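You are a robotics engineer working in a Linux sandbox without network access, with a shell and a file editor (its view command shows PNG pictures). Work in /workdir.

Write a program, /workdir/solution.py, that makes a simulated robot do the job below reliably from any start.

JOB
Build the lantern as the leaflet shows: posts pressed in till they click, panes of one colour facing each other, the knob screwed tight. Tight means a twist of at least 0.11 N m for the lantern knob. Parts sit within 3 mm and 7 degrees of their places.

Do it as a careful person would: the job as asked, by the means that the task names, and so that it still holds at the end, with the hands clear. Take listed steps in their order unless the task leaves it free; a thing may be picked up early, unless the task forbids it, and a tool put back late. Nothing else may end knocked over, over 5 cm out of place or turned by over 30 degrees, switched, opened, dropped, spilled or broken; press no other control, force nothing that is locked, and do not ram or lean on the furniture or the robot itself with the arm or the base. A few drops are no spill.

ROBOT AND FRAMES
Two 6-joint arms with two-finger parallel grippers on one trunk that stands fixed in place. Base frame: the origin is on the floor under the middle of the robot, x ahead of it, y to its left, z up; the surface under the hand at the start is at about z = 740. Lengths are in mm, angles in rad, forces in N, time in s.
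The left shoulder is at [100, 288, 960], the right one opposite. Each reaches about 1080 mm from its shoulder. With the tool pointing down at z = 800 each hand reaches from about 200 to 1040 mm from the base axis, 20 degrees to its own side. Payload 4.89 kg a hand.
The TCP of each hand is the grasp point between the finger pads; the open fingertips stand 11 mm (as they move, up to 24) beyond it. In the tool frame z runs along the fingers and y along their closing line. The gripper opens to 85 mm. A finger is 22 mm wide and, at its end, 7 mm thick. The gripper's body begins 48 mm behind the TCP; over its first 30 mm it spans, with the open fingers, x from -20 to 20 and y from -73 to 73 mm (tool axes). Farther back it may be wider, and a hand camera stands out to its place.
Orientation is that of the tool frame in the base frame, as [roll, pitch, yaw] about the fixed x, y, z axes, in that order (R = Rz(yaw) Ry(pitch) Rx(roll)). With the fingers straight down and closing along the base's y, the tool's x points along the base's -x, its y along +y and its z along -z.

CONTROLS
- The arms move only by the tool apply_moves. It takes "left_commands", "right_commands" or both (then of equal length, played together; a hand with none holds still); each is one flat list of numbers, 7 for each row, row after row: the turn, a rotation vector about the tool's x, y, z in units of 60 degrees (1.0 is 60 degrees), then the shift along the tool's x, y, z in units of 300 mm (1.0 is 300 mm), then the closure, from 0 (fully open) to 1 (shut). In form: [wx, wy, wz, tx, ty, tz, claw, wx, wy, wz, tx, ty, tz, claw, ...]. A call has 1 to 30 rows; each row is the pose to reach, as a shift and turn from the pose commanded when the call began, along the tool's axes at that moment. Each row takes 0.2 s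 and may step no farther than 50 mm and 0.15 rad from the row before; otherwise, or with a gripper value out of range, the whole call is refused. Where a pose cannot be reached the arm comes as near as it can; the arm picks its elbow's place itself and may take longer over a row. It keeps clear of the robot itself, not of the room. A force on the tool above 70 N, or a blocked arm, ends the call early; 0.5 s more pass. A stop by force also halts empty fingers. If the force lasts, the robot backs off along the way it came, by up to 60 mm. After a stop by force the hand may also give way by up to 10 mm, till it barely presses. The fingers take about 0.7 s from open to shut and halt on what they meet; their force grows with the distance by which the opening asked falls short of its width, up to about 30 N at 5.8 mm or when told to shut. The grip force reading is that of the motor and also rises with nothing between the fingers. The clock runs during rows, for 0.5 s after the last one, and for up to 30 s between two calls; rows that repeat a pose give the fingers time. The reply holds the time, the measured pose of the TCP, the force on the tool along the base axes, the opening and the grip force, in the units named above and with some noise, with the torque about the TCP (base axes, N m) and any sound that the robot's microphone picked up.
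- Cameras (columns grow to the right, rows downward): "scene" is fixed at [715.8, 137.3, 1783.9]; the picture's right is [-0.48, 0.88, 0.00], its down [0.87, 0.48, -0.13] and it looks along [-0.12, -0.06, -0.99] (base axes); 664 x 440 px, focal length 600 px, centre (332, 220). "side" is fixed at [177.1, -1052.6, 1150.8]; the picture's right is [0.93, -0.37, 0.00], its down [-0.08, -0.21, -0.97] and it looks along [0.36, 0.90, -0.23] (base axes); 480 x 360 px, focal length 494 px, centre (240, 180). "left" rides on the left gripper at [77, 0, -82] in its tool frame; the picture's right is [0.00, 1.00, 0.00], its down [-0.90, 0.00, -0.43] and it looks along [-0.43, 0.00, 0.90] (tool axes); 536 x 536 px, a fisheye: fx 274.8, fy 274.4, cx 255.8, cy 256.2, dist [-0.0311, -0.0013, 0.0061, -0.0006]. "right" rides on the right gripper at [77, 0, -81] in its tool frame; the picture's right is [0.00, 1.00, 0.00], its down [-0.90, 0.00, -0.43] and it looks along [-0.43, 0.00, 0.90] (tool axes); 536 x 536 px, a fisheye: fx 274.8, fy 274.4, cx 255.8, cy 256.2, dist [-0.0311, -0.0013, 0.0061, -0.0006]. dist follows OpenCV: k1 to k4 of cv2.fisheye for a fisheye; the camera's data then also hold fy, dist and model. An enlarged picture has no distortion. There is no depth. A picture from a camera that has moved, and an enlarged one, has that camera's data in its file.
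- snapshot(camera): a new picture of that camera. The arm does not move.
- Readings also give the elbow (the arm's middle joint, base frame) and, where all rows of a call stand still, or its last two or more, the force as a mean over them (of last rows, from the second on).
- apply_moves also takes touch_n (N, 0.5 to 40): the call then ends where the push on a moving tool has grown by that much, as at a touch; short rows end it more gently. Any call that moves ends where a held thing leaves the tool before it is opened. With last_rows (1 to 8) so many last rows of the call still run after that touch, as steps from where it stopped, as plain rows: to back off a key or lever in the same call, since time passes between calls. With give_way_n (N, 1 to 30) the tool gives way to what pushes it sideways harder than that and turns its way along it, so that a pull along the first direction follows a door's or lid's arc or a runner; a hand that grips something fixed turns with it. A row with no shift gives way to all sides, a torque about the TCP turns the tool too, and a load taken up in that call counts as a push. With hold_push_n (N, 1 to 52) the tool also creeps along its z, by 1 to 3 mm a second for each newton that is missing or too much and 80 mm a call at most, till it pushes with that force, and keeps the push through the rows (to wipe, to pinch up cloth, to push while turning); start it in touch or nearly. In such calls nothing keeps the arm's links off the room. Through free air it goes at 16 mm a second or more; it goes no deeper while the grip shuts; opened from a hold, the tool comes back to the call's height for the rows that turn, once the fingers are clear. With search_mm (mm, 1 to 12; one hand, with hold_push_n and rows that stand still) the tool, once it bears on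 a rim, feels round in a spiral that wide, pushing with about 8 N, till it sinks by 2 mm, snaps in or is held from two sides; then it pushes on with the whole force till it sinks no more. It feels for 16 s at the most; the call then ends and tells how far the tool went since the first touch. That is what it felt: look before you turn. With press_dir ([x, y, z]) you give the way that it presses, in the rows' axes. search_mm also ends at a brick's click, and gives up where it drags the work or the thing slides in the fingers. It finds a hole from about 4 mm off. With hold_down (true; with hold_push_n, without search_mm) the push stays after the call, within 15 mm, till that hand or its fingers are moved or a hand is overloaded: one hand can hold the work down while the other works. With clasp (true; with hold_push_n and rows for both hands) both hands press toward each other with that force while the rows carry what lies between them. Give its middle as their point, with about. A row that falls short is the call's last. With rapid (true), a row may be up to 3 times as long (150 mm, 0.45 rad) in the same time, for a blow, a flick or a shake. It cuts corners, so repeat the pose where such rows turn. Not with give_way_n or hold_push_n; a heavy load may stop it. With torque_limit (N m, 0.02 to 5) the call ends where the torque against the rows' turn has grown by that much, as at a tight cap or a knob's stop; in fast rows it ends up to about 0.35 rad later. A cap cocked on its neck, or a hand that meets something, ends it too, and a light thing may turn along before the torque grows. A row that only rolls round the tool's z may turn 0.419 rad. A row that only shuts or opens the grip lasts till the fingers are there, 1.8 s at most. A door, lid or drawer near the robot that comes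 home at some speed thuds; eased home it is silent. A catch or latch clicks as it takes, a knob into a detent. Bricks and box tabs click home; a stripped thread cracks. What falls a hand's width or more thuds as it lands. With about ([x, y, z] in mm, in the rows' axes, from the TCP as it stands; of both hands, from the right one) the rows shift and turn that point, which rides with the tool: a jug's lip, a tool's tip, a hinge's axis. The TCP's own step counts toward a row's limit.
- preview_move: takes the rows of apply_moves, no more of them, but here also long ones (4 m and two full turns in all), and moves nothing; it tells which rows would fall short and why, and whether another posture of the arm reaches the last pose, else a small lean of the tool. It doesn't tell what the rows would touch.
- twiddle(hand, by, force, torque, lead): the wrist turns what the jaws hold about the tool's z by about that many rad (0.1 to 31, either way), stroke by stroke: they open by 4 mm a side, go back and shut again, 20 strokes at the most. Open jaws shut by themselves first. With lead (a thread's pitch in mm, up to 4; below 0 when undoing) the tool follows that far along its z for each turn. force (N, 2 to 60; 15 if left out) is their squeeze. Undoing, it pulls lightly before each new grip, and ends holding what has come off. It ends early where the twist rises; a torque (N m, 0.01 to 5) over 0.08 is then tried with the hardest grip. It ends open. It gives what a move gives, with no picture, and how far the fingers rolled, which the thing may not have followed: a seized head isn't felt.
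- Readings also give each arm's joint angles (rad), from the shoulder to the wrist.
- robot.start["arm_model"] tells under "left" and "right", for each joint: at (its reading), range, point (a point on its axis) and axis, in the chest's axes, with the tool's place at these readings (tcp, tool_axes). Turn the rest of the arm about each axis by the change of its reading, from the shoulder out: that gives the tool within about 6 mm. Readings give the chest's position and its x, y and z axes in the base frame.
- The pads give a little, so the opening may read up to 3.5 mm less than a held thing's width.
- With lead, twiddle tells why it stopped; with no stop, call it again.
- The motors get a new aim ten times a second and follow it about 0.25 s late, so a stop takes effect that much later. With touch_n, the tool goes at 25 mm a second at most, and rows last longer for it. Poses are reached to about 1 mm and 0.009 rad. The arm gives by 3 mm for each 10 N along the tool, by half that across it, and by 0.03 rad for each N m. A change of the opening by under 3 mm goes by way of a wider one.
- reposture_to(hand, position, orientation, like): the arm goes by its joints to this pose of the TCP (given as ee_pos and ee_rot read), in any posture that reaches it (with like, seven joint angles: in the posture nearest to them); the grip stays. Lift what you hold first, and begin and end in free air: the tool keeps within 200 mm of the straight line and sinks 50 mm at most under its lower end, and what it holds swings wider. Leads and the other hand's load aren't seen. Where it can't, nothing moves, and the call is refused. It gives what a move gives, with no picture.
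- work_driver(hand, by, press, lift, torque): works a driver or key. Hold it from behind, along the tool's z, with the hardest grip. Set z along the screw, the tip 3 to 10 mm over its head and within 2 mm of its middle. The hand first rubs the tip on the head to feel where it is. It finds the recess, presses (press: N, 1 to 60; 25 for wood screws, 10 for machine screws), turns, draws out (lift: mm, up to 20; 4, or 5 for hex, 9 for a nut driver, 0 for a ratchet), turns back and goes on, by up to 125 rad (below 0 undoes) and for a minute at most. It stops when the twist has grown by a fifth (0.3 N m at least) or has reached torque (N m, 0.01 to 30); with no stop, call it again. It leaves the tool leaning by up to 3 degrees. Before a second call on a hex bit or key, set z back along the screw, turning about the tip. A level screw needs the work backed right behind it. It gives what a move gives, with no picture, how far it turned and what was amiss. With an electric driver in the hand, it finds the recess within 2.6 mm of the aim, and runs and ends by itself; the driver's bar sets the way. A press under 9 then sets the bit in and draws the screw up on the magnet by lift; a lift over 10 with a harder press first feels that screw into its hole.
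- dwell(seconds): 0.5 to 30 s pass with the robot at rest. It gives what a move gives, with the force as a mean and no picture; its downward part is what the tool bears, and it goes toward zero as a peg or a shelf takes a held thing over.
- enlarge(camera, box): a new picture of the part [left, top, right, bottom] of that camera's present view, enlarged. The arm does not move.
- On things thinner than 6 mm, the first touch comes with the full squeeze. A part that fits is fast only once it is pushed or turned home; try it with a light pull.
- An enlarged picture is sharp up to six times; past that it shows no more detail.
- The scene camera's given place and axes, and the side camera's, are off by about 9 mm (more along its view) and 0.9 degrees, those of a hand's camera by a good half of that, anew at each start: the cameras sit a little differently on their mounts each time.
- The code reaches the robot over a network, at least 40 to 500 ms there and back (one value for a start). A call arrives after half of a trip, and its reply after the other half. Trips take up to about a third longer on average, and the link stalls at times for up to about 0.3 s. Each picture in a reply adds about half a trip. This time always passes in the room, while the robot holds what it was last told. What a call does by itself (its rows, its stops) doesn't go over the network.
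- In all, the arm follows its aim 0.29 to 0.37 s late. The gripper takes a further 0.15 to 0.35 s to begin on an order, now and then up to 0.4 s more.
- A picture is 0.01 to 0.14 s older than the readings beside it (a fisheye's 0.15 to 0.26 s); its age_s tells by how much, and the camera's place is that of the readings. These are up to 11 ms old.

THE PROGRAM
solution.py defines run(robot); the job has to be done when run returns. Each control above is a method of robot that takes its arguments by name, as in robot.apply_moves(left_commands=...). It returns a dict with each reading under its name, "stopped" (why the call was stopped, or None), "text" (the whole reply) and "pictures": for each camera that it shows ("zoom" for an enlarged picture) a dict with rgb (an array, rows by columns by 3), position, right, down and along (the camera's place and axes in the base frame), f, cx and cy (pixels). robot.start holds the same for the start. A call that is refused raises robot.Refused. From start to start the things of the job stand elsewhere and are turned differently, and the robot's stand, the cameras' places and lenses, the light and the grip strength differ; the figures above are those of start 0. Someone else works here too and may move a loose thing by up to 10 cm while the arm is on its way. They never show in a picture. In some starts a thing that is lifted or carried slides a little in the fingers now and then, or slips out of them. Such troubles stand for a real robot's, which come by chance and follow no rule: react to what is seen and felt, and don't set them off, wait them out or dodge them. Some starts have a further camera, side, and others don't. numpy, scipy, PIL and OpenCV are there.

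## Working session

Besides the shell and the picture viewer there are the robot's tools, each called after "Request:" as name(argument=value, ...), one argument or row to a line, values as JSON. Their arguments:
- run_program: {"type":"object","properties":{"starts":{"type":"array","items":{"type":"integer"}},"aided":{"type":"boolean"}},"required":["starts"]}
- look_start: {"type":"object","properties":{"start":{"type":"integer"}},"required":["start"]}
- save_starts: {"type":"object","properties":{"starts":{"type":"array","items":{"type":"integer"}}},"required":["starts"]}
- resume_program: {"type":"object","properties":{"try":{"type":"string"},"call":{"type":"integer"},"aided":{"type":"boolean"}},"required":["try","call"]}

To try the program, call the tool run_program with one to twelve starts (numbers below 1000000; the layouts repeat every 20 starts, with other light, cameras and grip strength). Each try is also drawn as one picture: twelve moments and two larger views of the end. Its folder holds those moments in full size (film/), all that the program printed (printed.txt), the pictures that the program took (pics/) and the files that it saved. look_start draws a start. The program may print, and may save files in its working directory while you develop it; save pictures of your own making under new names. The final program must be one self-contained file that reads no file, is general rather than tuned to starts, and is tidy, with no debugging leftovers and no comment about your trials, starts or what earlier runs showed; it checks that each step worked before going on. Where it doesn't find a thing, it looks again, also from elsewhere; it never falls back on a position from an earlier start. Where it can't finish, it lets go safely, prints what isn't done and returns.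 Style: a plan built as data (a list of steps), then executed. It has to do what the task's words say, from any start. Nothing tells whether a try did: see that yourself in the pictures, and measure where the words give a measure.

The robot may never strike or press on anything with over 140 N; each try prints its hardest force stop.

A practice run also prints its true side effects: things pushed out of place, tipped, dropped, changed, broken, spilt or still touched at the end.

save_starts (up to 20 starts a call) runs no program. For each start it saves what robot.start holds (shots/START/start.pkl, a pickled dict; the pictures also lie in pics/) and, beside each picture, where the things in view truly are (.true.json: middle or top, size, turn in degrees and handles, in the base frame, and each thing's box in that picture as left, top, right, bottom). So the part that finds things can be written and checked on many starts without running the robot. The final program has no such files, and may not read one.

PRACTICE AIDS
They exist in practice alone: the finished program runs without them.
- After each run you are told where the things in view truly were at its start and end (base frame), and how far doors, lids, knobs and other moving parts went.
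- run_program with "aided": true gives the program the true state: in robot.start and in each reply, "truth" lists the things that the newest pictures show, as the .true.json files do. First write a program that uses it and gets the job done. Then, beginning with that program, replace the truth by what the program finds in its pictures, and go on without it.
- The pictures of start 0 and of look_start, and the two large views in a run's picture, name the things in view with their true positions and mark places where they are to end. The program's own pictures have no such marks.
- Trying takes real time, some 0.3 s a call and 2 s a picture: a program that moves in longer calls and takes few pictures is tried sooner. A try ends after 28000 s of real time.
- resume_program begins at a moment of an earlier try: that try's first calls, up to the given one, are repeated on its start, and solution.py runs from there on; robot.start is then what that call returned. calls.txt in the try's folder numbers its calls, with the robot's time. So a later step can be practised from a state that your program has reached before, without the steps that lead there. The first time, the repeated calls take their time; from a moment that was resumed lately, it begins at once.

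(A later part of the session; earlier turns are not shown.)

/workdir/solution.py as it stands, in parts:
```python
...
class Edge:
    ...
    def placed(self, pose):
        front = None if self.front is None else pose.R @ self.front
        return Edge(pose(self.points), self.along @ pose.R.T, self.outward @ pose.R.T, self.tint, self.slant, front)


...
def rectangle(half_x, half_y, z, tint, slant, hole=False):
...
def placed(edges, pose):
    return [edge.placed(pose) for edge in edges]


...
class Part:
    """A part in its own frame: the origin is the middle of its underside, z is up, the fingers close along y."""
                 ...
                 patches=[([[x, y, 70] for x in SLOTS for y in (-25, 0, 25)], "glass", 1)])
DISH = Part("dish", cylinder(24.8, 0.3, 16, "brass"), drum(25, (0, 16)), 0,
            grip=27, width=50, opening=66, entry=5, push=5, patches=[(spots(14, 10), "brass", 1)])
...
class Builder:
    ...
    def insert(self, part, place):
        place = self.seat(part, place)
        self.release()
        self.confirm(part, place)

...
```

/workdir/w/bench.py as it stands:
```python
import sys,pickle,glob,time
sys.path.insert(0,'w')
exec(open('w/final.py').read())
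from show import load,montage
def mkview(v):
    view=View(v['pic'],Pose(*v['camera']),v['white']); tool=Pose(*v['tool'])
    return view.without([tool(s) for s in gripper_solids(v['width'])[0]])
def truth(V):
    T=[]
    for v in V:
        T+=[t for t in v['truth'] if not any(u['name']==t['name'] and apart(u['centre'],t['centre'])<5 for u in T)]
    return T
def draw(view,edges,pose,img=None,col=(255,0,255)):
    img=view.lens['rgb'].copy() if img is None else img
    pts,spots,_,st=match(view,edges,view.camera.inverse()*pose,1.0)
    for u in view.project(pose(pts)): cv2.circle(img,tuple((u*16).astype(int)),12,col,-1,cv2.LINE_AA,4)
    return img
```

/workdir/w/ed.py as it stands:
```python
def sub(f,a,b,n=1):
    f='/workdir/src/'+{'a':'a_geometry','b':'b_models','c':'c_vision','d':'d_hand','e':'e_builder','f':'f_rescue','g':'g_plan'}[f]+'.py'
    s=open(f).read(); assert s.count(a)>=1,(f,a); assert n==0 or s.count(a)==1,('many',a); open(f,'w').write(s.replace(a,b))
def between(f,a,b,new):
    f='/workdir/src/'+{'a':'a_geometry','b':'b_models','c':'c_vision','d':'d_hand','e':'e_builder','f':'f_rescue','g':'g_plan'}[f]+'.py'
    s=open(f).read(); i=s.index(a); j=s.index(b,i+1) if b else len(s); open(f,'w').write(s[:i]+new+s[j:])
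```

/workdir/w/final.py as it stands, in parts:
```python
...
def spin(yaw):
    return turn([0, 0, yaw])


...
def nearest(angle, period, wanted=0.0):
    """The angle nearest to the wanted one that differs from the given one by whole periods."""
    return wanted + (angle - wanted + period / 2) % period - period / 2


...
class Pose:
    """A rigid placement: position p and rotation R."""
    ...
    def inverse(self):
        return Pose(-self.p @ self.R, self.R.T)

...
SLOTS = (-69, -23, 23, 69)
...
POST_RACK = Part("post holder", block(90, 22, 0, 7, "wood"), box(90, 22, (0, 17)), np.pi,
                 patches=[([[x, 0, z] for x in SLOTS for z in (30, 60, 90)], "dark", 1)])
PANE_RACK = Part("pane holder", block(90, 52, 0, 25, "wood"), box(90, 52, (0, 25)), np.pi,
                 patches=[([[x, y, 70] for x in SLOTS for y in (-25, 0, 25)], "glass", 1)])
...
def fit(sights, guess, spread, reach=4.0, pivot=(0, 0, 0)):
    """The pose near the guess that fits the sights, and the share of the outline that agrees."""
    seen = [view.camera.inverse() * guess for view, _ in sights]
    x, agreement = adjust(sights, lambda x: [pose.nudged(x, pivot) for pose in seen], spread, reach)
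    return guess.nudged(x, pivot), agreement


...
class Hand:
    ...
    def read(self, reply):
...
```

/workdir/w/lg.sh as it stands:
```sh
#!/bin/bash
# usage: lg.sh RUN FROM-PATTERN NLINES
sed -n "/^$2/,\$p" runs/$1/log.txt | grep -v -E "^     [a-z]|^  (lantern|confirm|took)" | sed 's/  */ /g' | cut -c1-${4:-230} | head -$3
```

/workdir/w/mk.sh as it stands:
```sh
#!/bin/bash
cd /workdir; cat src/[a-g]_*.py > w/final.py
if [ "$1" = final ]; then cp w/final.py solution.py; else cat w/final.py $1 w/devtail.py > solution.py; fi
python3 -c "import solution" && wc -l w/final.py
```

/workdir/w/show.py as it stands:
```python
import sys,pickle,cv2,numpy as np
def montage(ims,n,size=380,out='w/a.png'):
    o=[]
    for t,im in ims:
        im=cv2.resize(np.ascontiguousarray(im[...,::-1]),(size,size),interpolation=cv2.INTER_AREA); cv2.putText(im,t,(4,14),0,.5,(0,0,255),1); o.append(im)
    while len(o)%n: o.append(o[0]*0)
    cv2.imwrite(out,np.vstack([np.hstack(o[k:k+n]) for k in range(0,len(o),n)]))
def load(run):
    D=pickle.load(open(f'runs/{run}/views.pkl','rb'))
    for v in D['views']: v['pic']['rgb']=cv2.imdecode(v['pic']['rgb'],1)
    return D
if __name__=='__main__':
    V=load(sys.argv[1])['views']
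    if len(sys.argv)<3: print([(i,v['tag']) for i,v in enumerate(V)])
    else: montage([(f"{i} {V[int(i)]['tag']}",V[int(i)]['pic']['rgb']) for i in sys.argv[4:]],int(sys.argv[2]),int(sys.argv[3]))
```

Request:
run_program(
  starts=[0,1,2,4,5,7],
  aided=true,
)

```text
start 0: the program ran to its end; ended at 1070 s after 638 calls; force stops 0; side effects: none; picture: runs/025_start0/film.png
truly, at the start (base frame, mm): lantern base middle [663.0, 15.0, 755.0], turned -5.0 degrees; candle dish middle [485.0, 212.0, 748.0], turned -102.0 degrees; beeswax candle middle [478.0, 70.0, 769.0], turned -143.0 degrees; orange pane middle [602.0, 303.0, 794.0], turned -77.0 degrees; orange pane middle [691.0, 324.0, 794.0], turned -77.0 degrees; green pane middle [646.0, 314.0, 794.0], turned -77.0 degrees; green pane middle [736.0, 335.0, 794.0], turned -77.0 degrees; lantern frame middle [648.0, -160.0, 746.0], turned -25.0 degrees; lantern hood middle [482.0, -75.0, 769.0], turned 62.0 degrees; lantern post middle [612.0, 152.0, 806.0], turned -82.0 degrees; lantern post middle [658.0, 158.0, 806.0], turned -82.0 degrees; lantern post middle [703.0, 165.0, 806.0], turned -82.0 degrees; lantern post middle [749.0, 171.0, 806.0], turned -82.0 degrees; lantern knob middle [731.0, -291.0, 754.0], turned 136.0 degrees; pane holder middle [669.0, 319.0, 752.0], turned 13.0 degrees; post holder middle [680.0, 162.0, 748.0], turned 8.0 degrees
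truly, at the end (base frame, mm): lantern base middle [664.0, 15.0, 755.0], turned -6.0 degrees; candle dish middle [485.0, 212.0, 748.0], turned -102.0 degrees; beeswax candle middle [478.0, 70.0, 769.0], turned -143.0 degrees; orange pane middle [711.0, 11.0, 815.0], turned -95.0 degrees; orange pane middle [616.0, 19.0, 815.0], turned 84.0 degrees; green pane middle [542.0, 293.0, 756.0], turned -82.0 degrees; green pane middle [658.0, -32.0, 815.0], turned -5.0 degrees; lantern frame middle [648.0, -160.0, 746.0], turned -25.0 degrees; lantern hood middle [482.0, -75.0, 769.0], turned 62.0 degrees; lantern post middle [707.0, -37.0, 816.0], turned -95.0 degrees; lantern post middle [716.0, 58.0, 816.0], turned -95.0 degrees; lantern post middle [611.0, -28.0, 816.0], turned -96.0 degrees; lantern post middle [620.0, 67.0, 816.0], turned -95.0 degrees; lantern knob middle [731.0, -291.0, 754.0], turned 136.0 degrees; carousel vane middle [538.0, -373.0, 763.0], turned 90.0 degrees; carousel vane middle [586.0, -373.0, 763.0], turned 90.0 degrees
slide in the first orange pane: the orange pane slipped out of the fingers
slide in the second orange pane, facing it: the orange pane slipped out of the fingers
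slide in the first green pane: the green pane slipped out of the fingers
slide in the second green pane, facing it: the green pane is not in sight
slide in the second green pane, facing it: the green pane is not in sight
slide in the second green pane, facing it: the green pane is not in sight
FAILED slide in the second green pane, facing it

start 1: the program ran to its end; ended at 1294 s after 644 calls; force stops 0; side effects: none; picture: runs/025_start1/film.png
truly, at the start (base frame, mm): lantern base middle [598.0, 111.0, 755.0], turned 77.0 degrees; candle dish middle [741.0, 114.0, 748.0], turned 38.0 degrees; beeswax candle middle [466.0, 155.0, 769.0], turned -125.0 degrees; orange pane middle [545.0, 396.0, 794.0], turned -104.0 degrees; orange pane middle [634.0, 374.0, 794.0], turned -104.0 degrees; green pane middle [589.0, 385.0, 794.0], turned -104.0 degrees; green pane middle [679.0, 363.0, 794.0], turned -104.0 degrees; lantern frame middle [751.0, -125.0, 746.0], turned 69.0 degrees; lantern hood middle [496.0, -81.0, 769.0], turned -120.0 degrees; lantern post middle [508.0, 257.0, 806.0], turned -99.0 degrees; lantern post middle [554.0, 250.0, 806.0], turned -99.0 degrees; lantern post middle [599.0, 242.0, 806.0], turned -99.0 degrees; lantern post middle [645.0, 235.0, 806.0], turned -99.0 degrees; lantern knob middle [486.0, -216.0, 754.0], turned -50.0 degrees; pane holder middle [612.0, 380.0, 752.0], turned -14.0 degrees; post holder middle [577.0, 246.0, 748.0], turned -9.0 degrees
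truly, at the end (base frame, mm): lantern base middle [599.0, 110.0, 755.0], turned 77.0 degrees; candle dish middle [741.0, 114.0, 748.0], turned 38.0 degrees; beeswax candle middle [466.0, 155.0, 769.0], turned -125.0 degrees; orange pane middle [551.0, 121.0, 815.0], turned 78.0 degrees; orange pane middle [645.0, 100.0, 815.0], turned -102.0 degrees; green pane middle [628.0, 384.0, 766.0], turned -105.0 degrees; green pane middle [587.0, 63.0, 815.0], turned 167.0 degrees; lantern frame middle [751.0, -125.0, 746.0], turned 69.0 degrees; lantern hood middle [496.0, -81.0, 769.0], turned -120.0 degrees; lantern post middle [635.0, 53.0, 816.0], turned -103.0 degrees; lantern post middle [656.0, 147.0, 816.0], turned -102.0 degrees; lantern post middle [541.0, 74.0, 816.0], turned -103.0 degrees; lantern post middle [562.0, 168.0, 816.0], turned -102.0 degrees; lantern knob middle [486.0, -216.0, 754.0], turned -50.0 degrees; carousel vane middle [538.0, -323.0, 763.0], turned 90.0 degrees; carousel vane middle [586.0, -323.0, 763.0], turned 90.0 degrees
slide in the first orange pane: the orange pane slipped out of the fingers
slide in the second orange pane, facing it: the orange pane slipped out of the fingers
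slide in the first green pane: the green pane slipped out of the fingers
standing up the green pane: the fingers did not close on the green pane
slide in the second green pane, facing it: the green pane is not in sight
slide in the second green pane, facing it: the green pane is not in sight
slide in the second green pane, facing it: the green pane is not in sight
FAILED slide in the second green pane, facing it

start 2: the program ran to its end; ended at 1312 s after 749 calls; force stops 0; side effects: none; picture: runs/025_start2/film.png
truly, at the start (base frame, mm): lantern base middle [668.0, 35.0, 755.0], turned -81.0 degrees; candle dish middle [804.0, 66.0, 748.0], turned 45.0 degrees; beeswax candle middle [515.0, 170.0, 769.0], turned 65.0 degrees; orange pane middle [610.0, 309.0, 794.0], turned -74.0 degrees; orange pane middle [699.0, 335.0, 794.0], turned -74.0 degrees; green pane middle [654.0, 322.0, 794.0], turned -74.0 degrees; green pane middle [743.0, 348.0, 794.0], turned -74.0 degrees; lantern frame middle [752.0, -195.0, 746.0], turned -116.0 degrees; lantern hood middle [537.0, -122.0, 769.0], turned 86.0 degrees; lantern post middle [664.0, 163.0, 806.0], turned -96.0 degrees; lantern post middle [710.0, 159.0, 806.0], turned -96.0 degrees; lantern post middle [756.0, 154.0, 806.0], turned -96.0 degrees; lantern post middle [801.0, 149.0, 806.0], turned -96.0 degrees; lantern knob middle [557.0, 33.0, 754.0], turned -3.0 degrees; pane holder middle [677.0, 329.0, 752.0], turned 16.0 degrees; carousel vane middle [634.0, -373.0, 763.0], turned 90.0 degrees
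truly, at the end (base frame, mm): lantern base middle [668.0, 35.0, 755.0], turned -81.0 degrees; candle dish middle [804.0, 66.0, 748.0], turned 45.0 degrees; beeswax candle middle [515.0, 170.0, 769.0], turned 65.0 degrees; orange pane middle [715.0, 42.0, 815.0], turned -81.0 degrees; orange pane middle [621.0, 27.0, 815.0], turned -81.0 degrees; green pane middle [675.0, -13.0, 815.0], turned 9.0 degrees; green pane middle [606.0, 424.0, 741.0], turned 142.0 degrees; lantern frame middle [752.0, -195.0, 746.0], turned -116.0 degrees; lantern hood middle [537.0, -122.0, 769.0], turned 86.0 degrees; lantern post middle [723.0, -5.0, 816.0], turned -81.0 degrees; lantern post middle [708.0, 89.0, 816.0], turned -81.0 degrees; lantern post middle [628.0, -20.0, 816.0], turned -81.0 degrees; lantern post middle [613.0, 75.0, 816.0], turned -81.0 degrees; lantern knob middle [557.0, 33.0, 754.0], turned -3.0 degrees; carousel vane middle [538.0, -373.0, 763.0], turned 90.0 degrees; carousel vane middle [586.0, -373.0, 763.0], turned 90.0 degrees
slide in the first orange pane: the orange pane slipped out of the fingers
standing up the orange pane: the fingers did not close on the orange pane
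slide in the second orange pane, facing it: the orange pane slipped out of the fingers
slide in the first green pane: the green pane slipped out of the fingers
slide in the second green pane, facing it: the green pane slipped out of the fingers
slide in the second green pane, facing it: the green pane is not in sight
slide in the second green pane, facing it: the green pane is not in sight
FAILED slide in the second green pane, facing it

start 4: the program ran to its end; ended at 677 s after 420 calls; force stops 0; side effects: none; picture: runs/025_start4/film.png
truly, at the start (base frame, mm): lantern base middle [690.0, -14.0, 755.0], turned 24.0 degrees; candle dish middle [462.0, 166.0, 748.0], turned -145.0 degrees; beeswax candle middle [445.0, -170.0, 769.0], turned 143.0 degrees; orange pane middle [566.0, 220.0, 794.0], turned -53.0 degrees; orange pane middle [640.0, 276.0, 794.0], turned -53.0 degrees; green pane middle [603.0, 248.0, 794.0], turned -53.0 degrees; green pane middle [677.0, 303.0, 794.0], turned -53.0 degrees; lantern frame middle [719.0, -234.0, 746.0], turned 85.0 degrees; lantern hood middle [561.0, -196.0, 769.0], turned 53.0 degrees; lantern post middle [549.0, 125.0, 806.0], turned -90.0 degrees; lantern post middle [595.0, 125.0, 806.0], turned -90.0 degrees; lantern post middle [641.0, 125.0, 806.0], turned -90.0 degrees; lantern post middle [687.0, 125.0, 806.0], turned -90.0 degrees; lantern knob middle [466.0, 50.0, 754.0], turned -153.0 degrees; pane holder middle [621.0, 262.0, 752.0], turned 37.0 degrees; carousel vane middle [584.0, -423.0, 763.0], turned 90.0 degrees
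truly, at the end (base frame, mm): lantern base middle [689.0, -15.0, 755.0], turned 24.0 degrees; candle dish middle [462.0, 166.0, 748.0], turned -145.0 degrees; beeswax candle middle [445.0, -170.0, 769.0], turned 143.0 degrees; orange pane middle [733.0, 4.0, 815.0], turned -66.0 degrees; orange pane middle [658.0, 287.0, 805.0], turned -53.0 degrees; green pane middle [600.0, 246.0, 794.0], turned -53.0 degrees; green pane middle [676.0, 303.0, 794.0], turned -53.0 degrees; lantern frame middle [719.0, -234.0, 746.0], turned 85.0 degrees; lantern hood middle [561.0, -196.0, 769.0], turned 53.0 degrees; lantern post middle [752.0, -40.0, 816.0], turned -66.0 degrees; lantern post middle [713.0, 48.0, 816.0], turned -66.0 degrees; lantern post middle [664.0, -79.0, 816.0], turned -66.0 degrees; lantern post middle [626.0, 9.0, 816.0], turned -156.0 degrees; lantern knob middle [466.0, 50.0, 754.0], turned -153.0 degrees; carousel vane middle [488.0, -423.0, 763.0], turned 90.0 degrees; carousel vane middle [536.0, -423.0, 763.0], turned 90.0 degrees
slide in the first orange pane: the orange pane slipped out of the fingers
slide in the second orange pane, facing it: the orange pane slipped out of the fingers
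slide in the second orange pane, facing it: the orange pane is not in sight
slide in the second orange pane, facing it: the orange pane is not in sight
FAILED slide in the second orange pane, facing it

start 5: the program ran to its end; ended at 684 s after 382 calls; force stops 0; side effects: none; picture: runs/025_start5/film.png
truly, at the start (base frame, mm): lantern base middle [627.0, 36.0, 755.0], turned 56.0 degrees; candle dish middle [385.0, 124.0, 748.0], turned -89.0 degrees; beeswax candle middle [407.0, -282.0, 769.0], turned -101.0 degrees; orange pane middle [383.0, 317.0, 794.0], turned -90.0 degrees; orange pane middle [475.0, 318.0, 794.0], turned -90.0 degrees; green pane middle [429.0, 318.0, 794.0], turned -90.0 degrees; green pane middle [521.0, 318.0, 794.0], turned -90.0 degrees; lantern frame middle [632.0, -232.0, 746.0], turned 87.0 degrees; lantern hood middle [476.0, -128.0, 769.0], turned -121.0 degrees; lantern post middle [551.0, 201.0, 806.0], turned -97.0 degrees; lantern post middle [597.0, 195.0, 806.0], turned -97.0 degrees; lantern post middle [643.0, 190.0, 806.0], turned -97.0 degrees; lantern post middle [688.0, 184.0, 806.0], turned -97.0 degrees; lantern knob middle [575.0, -99.0, 754.0], turned -33.0 degrees; pane holder middle [452.0, 318.0, 752.0], turned 0.0 degrees; lantern leaflet middle [876.0, -28.0, 873.0], turned -90.0 degrees
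truly, at the end (base frame, mm): lantern base middle [627.0, 36.0, 755.0], turned 56.0 degrees; candle dish middle [385.0, 124.0, 748.0], turned -89.0 degrees; beeswax candle middle [407.0, -282.0, 769.0], turned -101.0 degrees; orange pane middle [587.0, 63.0, 815.0], turned 56.0 degrees; orange pane middle [667.0, 9.0, 815.0], turned 56.0 degrees; green pane middle [600.0, -4.0, 815.0], turned -34.0 degrees; green pane middle [655.0, 75.0, 815.0], turned -34.0 degrees; lantern frame middle [632.0, -232.0, 746.0], turned 87.0 degrees; lantern hood middle [476.0, -128.0, 769.0], turned -121.0 degrees; lantern post middle [640.0, -31.0, 816.0], turned -124.0 degrees; lantern post middle [694.0, 48.0, 816.0], turned -124.0 degrees; lantern post middle [560.0, 23.0, 816.0], turned -124.0 degrees; lantern post middle [615.0, 102.0, 816.0], turned -124.0 degrees; lantern knob middle [575.0, -99.0, 754.0], turned -33.0 degrees; carousel vane middle [486.0, -373.0, 763.0], turned 90.0 degrees; carousel vane middle [438.0, -373.0, 763.0], turned 90.0 degrees
slide in the first orange pane: the orange pane slipped out of the fingers
slide in the second orange pane, facing it: the orange pane slipped out of the fingers
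slide in the first green pane: the green pane slipped out of the fingers
slide in the second green pane, facing it: the green pane slipped out of the fingers

start 7: the program ran to its end; ended at 572 s after 323 calls; force stops 0; side effects: none; picture: runs/025_start7/film.png
truly, at the start (base frame, mm): lantern base middle [339.0, 250.0, 755.0], turned 96.0 degrees; candle dish middle [530.0, -56.0, 748.0], turned 59.0 degrees; beeswax candle middle [374.0, -62.0, 769.0], turned -47.0 degrees; orange pane middle [476.0, 218.0, 794.0], turned -80.0 degrees; orange pane middle [566.0, 235.0, 794.0], turned -80.0 degrees; green pane middle [521.0, 227.0, 794.0], turned -80.0 degrees; green pane middle [611.0, 243.0, 794.0], turned -80.0 degrees; lantern frame middle [617.0, -223.0, 746.0], turned 166.0 degrees; lantern hood middle [367.0, -174.0, 769.0], turned -61.0 degrees; lantern post middle [505.0, 70.0, 806.0], turned -74.0 degrees; lantern post middle [549.0, 83.0, 806.0], turned -74.0 degrees; lantern post middle [593.0, 96.0, 806.0], turned -74.0 degrees; lantern post middle [637.0, 109.0, 806.0], turned -74.0 degrees; lantern knob middle [477.0, -248.0, 754.0], turned 29.0 degrees; post holder middle [571.0, 90.0, 748.0], turned 16.0 degrees; lantern leaflet middle [831.0, -8.0, 873.0], turned -89.0 degrees
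truly, at the end (base frame, mm): lantern base middle [340.0, 251.0, 755.0], turned 96.0 degrees; candle dish middle [530.0, -56.0, 748.0], turned 59.0 degrees; beeswax candle middle [374.0, -62.0, 769.0], turned -47.0 degrees; orange pane middle [483.0, 212.0, 803.0], turned 101.0 degrees; orange pane middle [388.0, 255.0, 815.0], turned -84.0 degrees; green pane middle [527.0, 224.0, 794.0], turned -78.0 degrees; green pane middle [615.0, 243.0, 794.0], turned -78.0 degrees; lantern frame middle [617.0, -223.0, 746.0], turned 166.0 degrees; lantern hood middle [367.0, -174.0, 769.0], turned -61.0 degrees; lantern post middle [393.0, 208.0, 816.0], turned -84.0 degrees; lantern post middle [383.0, 303.0, 816.0], turned -84.0 degrees; lantern post middle [297.0, 198.0, 816.0], turned -84.0 degrees; lantern post middle [288.0, 294.0, 816.0], turned -84.0 degrees; lantern knob middle [477.0, -248.0, 754.0], turned 29.0 degrees; carousel vane middle [484.0, -423.0, 763.0], turned 90.0 degrees; carousel vane middle [436.0, -423.0, 763.0], turned 90.0 degrees
slide in the first orange pane: the orange pane slipped out of the fingers
slide in the second orange pane, facing it: the orange pane slipped out of the fingers
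slide in the second orange pane, facing it: the fingers met something on the way to the orange pane
slide in the second orange pane, facing it: the orange pane is not between the fingers
FAILED slide in the second orange pane, facing it
```

```bash
cd /workdir; grep -c -E "leant" runs/025_start*/log.txt; for s in 0 1 2; do echo "== $s"; w/lg.sh 025_start$s "slide in the first orange" 400 | grep -E "carry|!!|search|dragged|leant|lowered False|rescue over" | sed 's/| q0\.[123].*//' | head -22 | cut -c1-175; done
```

```text
runs/025_start0/log.txt:0
runs/025_start1/log.txt:0
runs/025_start2/log.txt:0
runs/025_start4/log.txt:0
runs/025_start5/log.txt:0
runs/025_start7/log.txt:0
== 0
!! slide in the first orange pane: the orange pane slipped out of the fingers
 rescue over # 137
!! slide in the second orange pane, facing it: the orange pane slipped out of the fingers
 search r70 v57 | q0.68 [668. 317. 804.] t31 true([-0. 1. 1.] t31)
 carry #188 cost 6.3 open 12 lean 0.65 at [42. 0. 35.] tool [658.6 366.3 801.0 y103.1] lean 0.82 -> [691.1 325.0 745.0 y-76.7] tilt 0.00 tool [702.8 276.5 790.3 y-76.7]
 rescue over # 204
!! slide in the first green pane: the green pane slipped out of the fingers
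 search r70 v73 | q0.75 [629. 307. 806.] t21 true([-0. -0. 2.] t21)
 carry #250 cost 3.7 open 12 lean 0 at [ 0. 0. 80.] tool [613.9 303.7 847.6 y-76.1] lean 0.36 -> [647.9 313.1 745.0 y-76.7] tilt 0.05 tool [643.5 312.1 837.9 y-76.7]
 lowered False [-0.4 -0.9 31. ] true(-2.9 -1.1 +32.0 y-0.3 t3)
 lowered False [-0. -1.2 31.4] true(-2.5 -1.7 +33.0 y-0.3 t3)
 lowered False [-0.7 1.3 31.7] true(-3.3 +0.5 +33.0 y-0.3 t3)
 search r70 v78 
 search r170 v81 | q0.62 [542. 293. 755.] t73 true([ 0. -0. 1.] t106) 
 search r70 v84 | q0.79 [543. 293. 754.] t74 true([-1. -0. 2.] t106) 
 rescue over # 315
!! slide in the second green pane, facing it: the green pane is not in sight
 search r70 v125
 search r170 v128 
 search r70 v131 | q0.62 [542. 293. 754.] t73 true([0. 0. 2.] t106) 
 rescue over # 442
!! slide in the second green pane, facing it: the green pane is not in sight
== 1
!! slide in the first orange pane: the orange pane slipped out of the fingers
 search r70 v46 | q0.73 [610. 380. 804.] t31 true([ 0. -0. 1.] t31) 
 carry #143 cost 6.7 open 12 lean 0.8 at [42. 0. 35.] tool [600.4 329.6 799.6 y-103.4] lean 0.93 -> [633.8 374.3 745.0 y-103.6] tilt 0.01 tool [621.5 324.4 789.1 y-103.6]
 rescue over # 160
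!! slide in the second orange pane, facing it: the orange pane slipped out of the fingers
 rescue over # 204
!! slide in the first green pane: the green pane slipped out of the fingers
 search r70 v73 | q0.68 [625. 384. 765.] t91 true([-0. -0. 1.] t90) | q0.44 [592. 395. 812.] t16 true([ 33. -11. -46.] t90)
 carry #257 cost 3.5 open 12 lean 0 at [ 0. 0. 80.] tool [604.0 393.0 854.8 y74.1] lean 0.27 -> [588.0 386.0 745.0 y76.2] tilt 0.00 tool [587.9 386.0 838.0 y76.2]
!! standing up the green pane: the fingers did not close on the green pane
 search r70 v76 | q0.66 [625. 385. 765.] t89 true([-0. -1. 1.] t90) 
 rescue over # 270
!! slide in the second green pane, facing it: the green pane is not in sight
 search r70 v125 | q0.75 [628. 384. 765.] t90 true([0. 0. 1.] t90) 
 rescue over # 412
!! slide in the second green pane, facing it: the green pane is not in sight
 search r70 v166 | q0.74 [628. 384. 765.] t89 true([0. 0. 1.] t90) 
 rescue over # 524
!! slide in the second green pane, facing it: the green pane is not in sight
 search r70 v207 | q0.76 [628. 384. 765.] t90 true([0. 0. 1.] t90) 
 rescue over # 642
!! FAILED slide in the second green pane, facing it
== 2
!! slide in the first orange pane: the orange pane slipped out of the fingers
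 search r70 v46 | q0.78 [615. 272. 766.] t90 true([-0. -0. 0.] t90) 
 carry #139 cost 5.8 open 32 lean 1.57 at [33. 0. 82.] tool [569.5 305.8 782.3 y18.8] lean 0.95 -> [607.5 318.9 770.3 y106.2] tilt 0.62 tool [610.5 309.2 863.7 y106.2]
!! standing up the orange pane: the fingers did not close on the orange pane
 search r70 v49 | q0.83 [627. 228. 755.] t90 true([-0. -0. 1.] t90) 
 carry #152 cost 5.1 open 32 lean 1.57 at [33. 0. 82.] tool [585.0 256.1 785.4 y16.4] lean 0.62 -> [607.5 318.9 770.3 y106.2] tilt 0.62 tool [610.5 309.2 863.7 y106.2]
 search r70 v54 | q0.67 [610. 311. 802.] t15 true([-0. 0. 1.] t164) 
 carry #176 cost 3.3 open 12 lean 0 at [ 0. 0. 80.] tool [613.4 300.0 844.7 y-73.8] lean 0.26 -> [610.4 308.8 745.0 y-73.8] tilt 0.00 tool [610.6 308.9 838.0 y-73.8]
 rescue over # 196
!! slide in the second orange pane, facing it: the orange pane slipped out of the fingers
 search r70 v70 | q0.74 [675. 303. 810.] t25 true([-0. -0. 0.] t25) 
 carry #246 cost 5.0 open 32 lean 0 at [ 0. 0. 88.] tool [667.1 300.9 863.9 y-74.2] lean 0.16 -> [698.9 336.0 745.0 y-73.7] tilt 0.00 tool [698.9 335.9 846.0 y-73.7]
 lowered False [ 0.5 0.5 31.5] true(+1.1 +0.0 +32.0 y-0.3 t0)
 rescue over # 273
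!! slide in the first green pane: the green pane slipped out of the fingers
 search r70 v86 | q0.68 [604. 313. 765.] t91 true([ 0. -0. 1.] t90) 
 dragged [ 12. -40. 0.]
 search r70 v89 | q0.70 [613. 287. 765.] t90 true([-1. -0. 1.] t90) 
 carry #333 cost 8.8 open 32 lean 0.8 at [42. 0. 55.] tool [611.6 232.9 779.0 y-30.8] lean 0.99 -> [655.3 322.0 745.0 y-74.2] tilt 0.05 tool [666.3 271.7 809.0 y-74.2]
 lowered False [-0.6 -0.1 31.3] true(-6.3 +11.0 +31.0 y+0.2 t3)
 lowered False [ 1.8 0.6 30.9] true(-3.9 +11.4 +31.0 y+0.2 t2)
 lowered False [-0.2 1.1 32.7] true(-5.6 +11.6 +33.0 y+0.2 t2)
```

```bash
cd /workdir && for s in 4 5 7; do echo "== $s"; w/lg.sh 025_start$s "slide in the first orange" 400 | grep -E "carry|!!|search|dragged|leant|lowered False|rescue over$( [ $s = 7 ] && echo '|look|lowered')" | sed 's/| q0\.[123].*//' | head -24 | cut -c1-175; done
```

```text
== 4
!! slide in the first orange pane: the orange pane slipped out of the fingers
 rescue over # 141
!! slide in the second orange pane, facing it: the orange pane slipped out of the fingers
 search r70 v57 | q0.79 [659. 287. 805.] t31 true([-1. 0. 0.] t31) 
 rescue over # 195
!! slide in the second orange pane, facing it: the orange pane is not in sight
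 search r70 v104 | q0.74 [659. 287. 805.] t31 true([-1. 0. 0.] t31) 
 rescue over # 311
!! slide in the second orange pane, facing it: the orange pane is not in sight
 search r70 v145 | q0.81 [659. 287. 805.] t31 true([-1. 0. 0.] t31) 
 rescue over # 418
!! FAILED slide in the second orange pane, facing it
== 5
!! slide in the first orange pane: the orange pane slipped out of the fingers
 search r70 v46 | q0.79 [484. 315. 814.] t0 true([-1. 0. 0.] t0) 
 carry #146 cost 3.1 open 12 lean 0 at [ 0. 0. 80.] tool [483.7 314.9 857.8 y-89.8] lean 0.00 -> [474.7 317.0 745.0 y90.3] tilt 0.00 tool [474.9 317.0 838.0 y-89.7]
 rescue over # 167
!! slide in the second orange pane, facing it: the orange pane slipped out of the fingers
 rescue over # 211
!! slide in the first green pane: the green pane slipped out of the fingers
 search r70 v73 | q0.73 [468. 319. 765.] t89 true([-1. -0. 1.] t90) | q0.46 [440. 319. 766.] t89 true([27. 0. 0.] t90) 
 dragged [ 0. -38. 0.]
 search r70 v76 | q0.75 [470. 301. 765.] t90 true([-1. 1. 1.] t90) 
 dragged [ 0. -21. 0.]
 search r70 v79 | q0.77 [471. 290. 765.] t90 true([-1. 1. 1.] t90) 
 carry #281 cost 5.4 open 32 lean 1.57 at [33. 0. 66.] tool [453.7 244.1 780.5 y-1.3] lean 0.97 -> [433.3 306.2 770.3 y-89.7] tilt 0.62 tool [433.3 307.1 850.7 y-89.7]
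 search r70 v84 | q0.62 [434. 319. 803.] t15 true([-0. 0. 0.] t165) 
 carry #304 cost 3.4 open 12 lean 0 at [ 0. 0. 80.] tool [434.3 330.4 845.1 y-89.6] lean 0.27 -> [433.3 316.7 745.0 y90.3] tilt 0.00 tool [433.2 316.7 838.0 y-89.7]
 rescue over # 314
!! slide in the second green pane, facing it: the green pane slipped out of the fingers
 rescue over # 357
== 7
 look left v40 q0.70 [565.7 235.4 745.0 y-79.7] true(+0.3 -0.4 +0.0 y-0.3 t0)
!! slide in the first orange pane: the orange pane slipped out of the fingers
 look left v43 q0.40 MISS [566.1 235.5 745.0 y-79.4]
 search r70 v46 | q0.70 [560. 236. 814.] t0 true([ 1. -0. 0.] t0)
 carry #149 cost 3.0 open 12 lean 0 at [ 0. 0. 80.] tool [560.5 236.1 858.0 y-79.6] lean 0.00 -> [566.1 235.5 745.0 y100.6] tilt 0.00 tool [565.9 235.5 838.0 y-79.4]
 lowered True [ 0.1 -1. -1.1] true(-0.1 -1.5 +0.0 y+0.4 t0)
 look left v48 q0.68 [565.8 234.8 745.0 y-79.6] true(+0.2 -0.8 +0.0 y-0.4 t0)
 rescue over # 164
 look left v50 q0.70 [565.8 234.8 745.0 y-79.6] true(+0.2 -0.8 +0.0 y-0.4 t0)
 lowered True [0.2 0.4 0.1] true(+0.5 -1.0 +0.0 y-0.1 t0)
 look left v56 q0.70 [475.1 219.0 745.0 y-79.8] true(+0.9 -1.0 +0.0 y-0.2 t0)
!! slide in the second orange pane, facing it: the orange pane slipped out of the fingers
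 look left v59 q0.18 MISS [476.6 219.3 745.0 y-79.6]
 search r70 v62 | q0.73 [448. 228. 766.] t91 true([-0. 0. 1.] t89) 
 carry #216 cost 5.6 open 32 lean 1.57 at [33. 0. 66.] tool [436.8 179.3 780.7 y5.6] lean 0.98 -> [474.3 229.5 770.3 y100.4] tilt 0.62 tool [473.0 228.4 850.7 y100.4]
 lowered True [-0.5 0.2 -0.6] true(+5.7 -37.5 -26.3 y+0.6 t34)
 look left v64 q0.39 MISS [476.6 219.3 745.0 y-79.6]
 search r70 v67 | q0.64 [475. 213. 801.] t14 true([-0. 0. 2.] t15) | q0.41 [481. 175. 791.] t16 true([-6. 38. 12.] t15) 
 carry #247 cost 3.3 open 12 lean 0 at [ 0. 0. 80.] tool [475.4 201.7 843.9 y-78.8] lean 0.25 -> [476.6 219.3 745.0 y-79.6] tilt 0.02 tool [475.0 219.0 838.0 y-79.6]
 lowered False [-1.4 -0.1 30.9] true(-2.6 +0.7 +32.0 y-0.4 t1)
 lowered False [-0.5 2.2 31.4] true(-2.1 +2.2 +33.0 y-0.4 t1)
 lowered False [ 0.3 -1. 32.2] true(-0.2 +0.2 +34.0 y-0.4 t1)
 look left v69 q0.50 [491.7 194.2 745.0 y-82.2] true(-12.7 +17.8 -1.0 y+3.2 t15)
 rescue over # 292
```

```bash
cd /workdir && cat > w/t18.py <<'EOF'
exec(open('w/bench.py').read())
for run in [f'025_start{s}' for s in (0,1,2,4,5,7)]+['023_start2']:
    V=load(run)['views']; n=0
    for i,v in enumerate(V):
        if v['tag']!='look_round' or V[i-1]['tag']!='look_round' or V[i-2]['tag']!='look_round' or (i+1<len(V) and V[i+1]['tag']=='look_round' and 'fallen' not in v): continue
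        rack,name=(POST_RACK,'post holder') if '023' in run else (PANE_RACK,'pane holder')
        T=[t for t in v['truth'] if t['name']==name]
        if not T: 
            T=[t for t in v['truth'] if t['name'].endswith(name[:4]) and t['tilt']<1 and abs(t['foot_top_z'][0]-740-(5 if rack is PANE_RACK else 7))<1]
        if not T or n>3: continue
        views=[mkview(u) for u in V[i-2:i+1]]
        t=T[0]
        if t['name']==name: g=Pose([*t['centre'][:2],740],spin(np.radians(t['yaw'])))
        else:
            R=spin(nearest(np.radians(t['yaw']+90),np.pi)); G=[Pose([*t['centre'][:2],740],R)*Pose([-x,0,0]) for x in SLOTS]
            g=max(G,key=lambda g:fit([(u,rack.edges) for u in views],g,[1,1,0,0,0,.01],3)[1])
        p,q=fit([(u,rack.edges) for u in views],g*Pose([3,-3,0],spin(.02)),[4,4,0,0,0,.05],8)
        d=g.inverse()*p; n+=1
        print(run,i,t['name'],'r',v.get('fallen',[0,0,0])[2],d.p[:2].round(1),np.degrees(d.yaw).round(1),'q%.2f'%q)
EOF
python3 w/t18.py
```

```text
025_start0 57 pane holder r 70 [ 0.3 -0.3] 0.2 q0.46
025_start0 73 pane holder r 70 [ 0.1 -0.8] -0.4 q0.57
025_start0 78 pane holder r 70 [ 6.7 -0.3] -0.2 q0.55
025_start0 81 pane holder r 170 [ 5.9 -0.7] -0.2 q0.48
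025_start1 46 pane holder r 70 [-1.3 -0.3] 0.5 q0.40
025_start1 73 pane holder r 70 [0.3 0.5] 0.3 q0.56
025_start1 76 pane holder r 70 [0.4 0.5] 0.3 q0.52
025_start1 125 pane holder r 70 [0.4 0.7] 0.3 q0.58
025_start2 46 pane holder r 70 [-0.7 -0.3] 0.1 q0.32
025_start2 49 pane holder r 70 [ 0.2 -0.2] 0.5 q0.41
025_start2 54 pane holder r 70 [ 0.1 -0.5] 0.1 q0.59
025_start2 70 pane holder r 70 [-0.1  0.4] -0.1 q0.47
025_start4 57 pane holder r 70 [ 0.5 -0.4] -0.1 q0.57
025_start4 104 pane holder r 70 [ 0.3 -0.4] -0.0 q0.60
025_start4 145 pane holder r 70 [ 0.6 -0.5] -0.0 q0.59
025_start5 46 pane holder r 70 [ 6.3 -0.5] 0.4 q0.40
025_start5 73 pane holder r 70 [ 0.7 -0.5] -0.4 q0.74
025_start5 76 pane holder r 70 [ 0.5 -0.7] -0.6 q0.32
025_start5 79 pane holder r 70 [ 0.8 -0.8] -0.6 q0.36
025_start7 46 pane holder r 70 [ 0.5 -0. ] 0.4 q0.42
025_start7 62 pane holder r 70 [ 0.  -0.1] 0.3 q0.30
025_start7 67 pane holder r 70 [-0.2  0.1] -0.4 q0.69
023_start2 28 post holder r 0 [1.3 0.5] 0.0 q0.60
023_start2 39 post holder r 0 [-0.1  0.1] -0.5 q0.35
023_start2 50 post holder r 0 [2.9 0.5] -0.1 q0.30
023_start2 67 post holder r 0 [-1.4  0. ] 0.1 q0.46
```

```bash
cd /workdir && python3 - <<'EOF'
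exec(open('w/bench.py').read())
ims=[]
for run,idx in (('025_start5',(44,45,46)),('025_start0',(76,77,78))):
    V=load(run)['views']
    ims+=[(str(i),V[i]['pic']['rgb']) for i in idx]
montage(ims,3,400)
EOF
```

```text
(no output)
```

View /workdir/w/a.png

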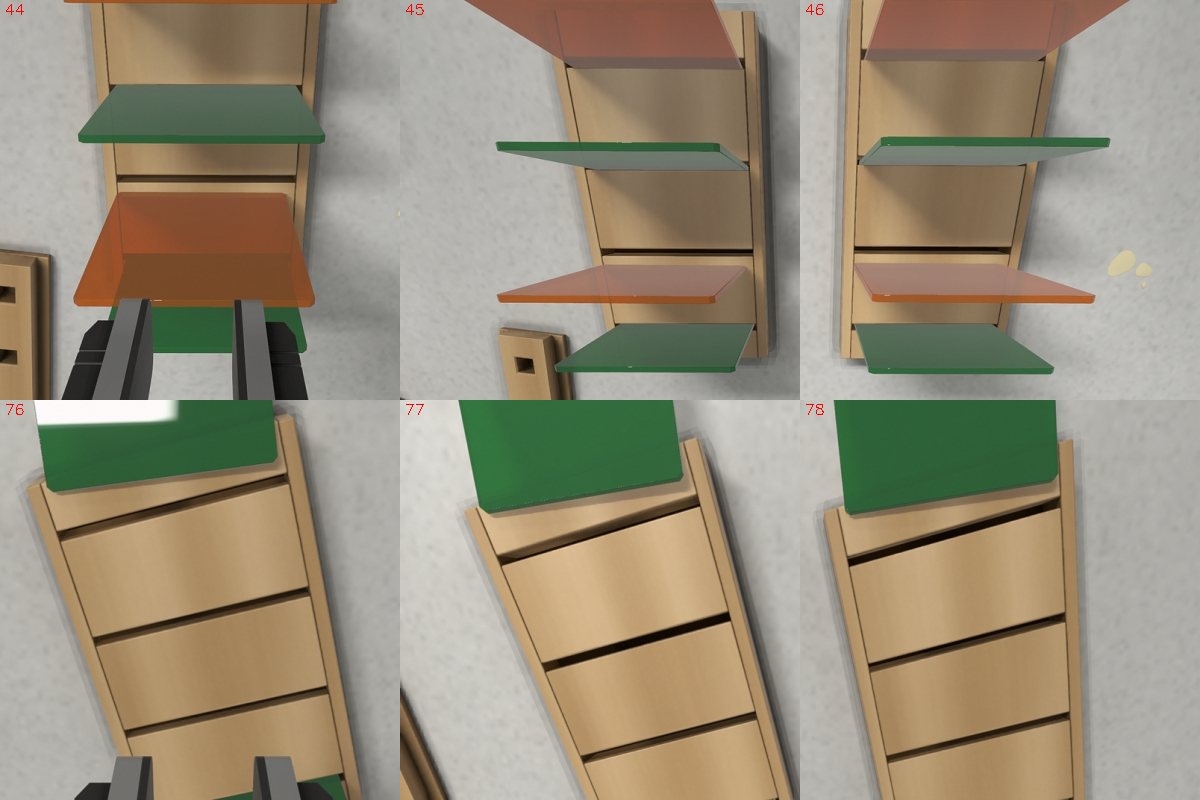

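```bash
cd /workdir && cat > w/e9.py <<'EOF'
import sys; sys.path.insert(0,'w')
from ed import *
sub('b','''DISH = Part("dish"''','''SLOT_RIMS = {rack: [edge for x in SLOTS for edge in placed(rectangle(*size, "dark", (-1.0, 1.0)), Pose([x, 0, 0]))]
             for rack, size in ((POST_RACK, (5.7, 5.7, 17)), (PANE_RACK, (2, 44, 25)))}
DISH = Part("dish"''')
EOF
python3 w/e9.py && w/mk.sh final && cp keep/final_020.py solution.py && sed -i 's/p,q=fit(\[(u,rack.edges) for u in views\],g\*Pose(\[3,-3,0\],spin(.02)),\[4,4,0,0,0,.05\],8)/p,q=fit([(u,rack.edges+SLOT_RIMS[rack]) for u in views],g*Pose([4,-3,0],spin(.03)),[4,4,0,0,0,.05],8)/' w/t18.py && python3 w/t18.py | awk '{printf "%s | ", $0; if (NR%2==0) print ""}' | sed 's/pane holder//g; s/025_start//g'; sed -n '/^class Rescue/,$p' src/f_rescue.py | head -40
```

```text
1474 w/final.py
0 57  r 70 [ 0.  -0.3] 0.2 q0.35 | 0 73  r 70 [-0.4 -0.7] -0.4 q0.46 | 
0 78  r 70 [-0.1 -0.3] -0.1 q0.66 | 0 81  r 170 [-0.5 -0.7] -0.2 q0.62 | 
1 46  r 70 [-0.9 -0.2] 0.5 q0.34 | 1 73  r 70 [0.  0.6] 0.3 q0.38 | 
1 76  r 70 [-0.   0.5] 0.3 q0.38 | 1 125  r 70 [-0.1  0.5] 0.4 q0.43 | 
2 46  r 70 [-0.4 -0.3] 0.1 q0.37 | 2 49  r 70 [-0.1 -0.2] 0.3 q0.47 | 
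2 54  r 70 [-0.6 -0.4] 0.2 q0.47 | 2 70  r 70 [-0.2  0.4] -0.0 q0.44 | 
4 57  r 70 [ 0.4 -0.4] -0.1 q0.41 | 4 104  r 70 [ 0.1 -0.4] -0.0 q0.45 | 
4 145  r 70 [ 0.4 -0.5] -0.1 q0.41 | 5 46  r 70 [-0.3 -0.5] 0.4 q0.40 | 
5 73  r 70 [ 0.4 -0.5] -0.4 q0.44 | 5 76  r 70 [ 0.5 -0.6] -0.5 q0.33 | 
5 79  r 70 [ 0.5 -0.9] -0.5 q0.37 | 7 46  r 70 [-0.1  0. ] 0.4 q0.35 | 
7 62  r 70 [-0.4 -0. ] 0.4 q0.44 | 7 67  r 70 [-0.8  0.1] -0.3 q0.50 | 
023_start2 28 post holder r 0 [1.2 0.5] -0.0 q0.35 | 023_start2 39 post holder r 0 [-0.1 -0.2] -0.4 q0.24 | 
023_start2 50 post holder r 0 [5.4 0.5] -0.1 q0.20 | 023_start2 67 post holder r 0 [-0.1 -0.1] 0.2 q0.47 | 
class Rescue:
    """Finds a part that has fallen over and stands it where it came from."""

    def __init__(self, builder, part):
        self.builder, self.part, self.home = builder, part, builder.homes[part]
        self.last_seen = self.home(part.middle)
        self.obstacles = builder.obstacles(self.home)
        self.farthest = max(filling(*thing)[:, 0].max() for thing in builder.things())
        self.wall = self.find_wall()
        self.others = [(other, pose) for other, pose in builder.things() if apart(pose.p, self.home.p) > 15]

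    def run(self):
        for _ in range(TRIES + 1):
            try:
                if self.is_home() or not any(self.handle(pose) for pose in self.find()):
                    return
            except Trouble as trouble:
                print(f"standing up the {self.part.name}: {trouble}")
                blocked = "blocked" in str(self.builder.hand.stopped)
                self.builder.back_off()
                if blocked:
                    del self.builder.homes[self.part]
                    return

    # ---- finding it

    def find_wall(self):
        """The y of the table's left edge, which shows as a dark line along the wall."""
        picture, ys = self.builder.hands[0].lens, np.arange(500, 800, 3.0)
        view = View(picture, camera_pose(picture), 1.0)
        brightness = np.median(view.flat(view.rgb.sum(2), np.arange(440, 660, 10.0), ys, TABLE)[0], axis=0)
        return ys[gaussian_filter1d(brightness, 2, order=2, mode="nearest").argmax()]

    def hand_near(self, point):
        return self.builder.use(self.builder.hands[int(point[1] < 0)])

    def is_home(self):
        if apart(self.last_seen, self.home.p) > 5:
            return False
        self.hand_near(self.home.p)
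```

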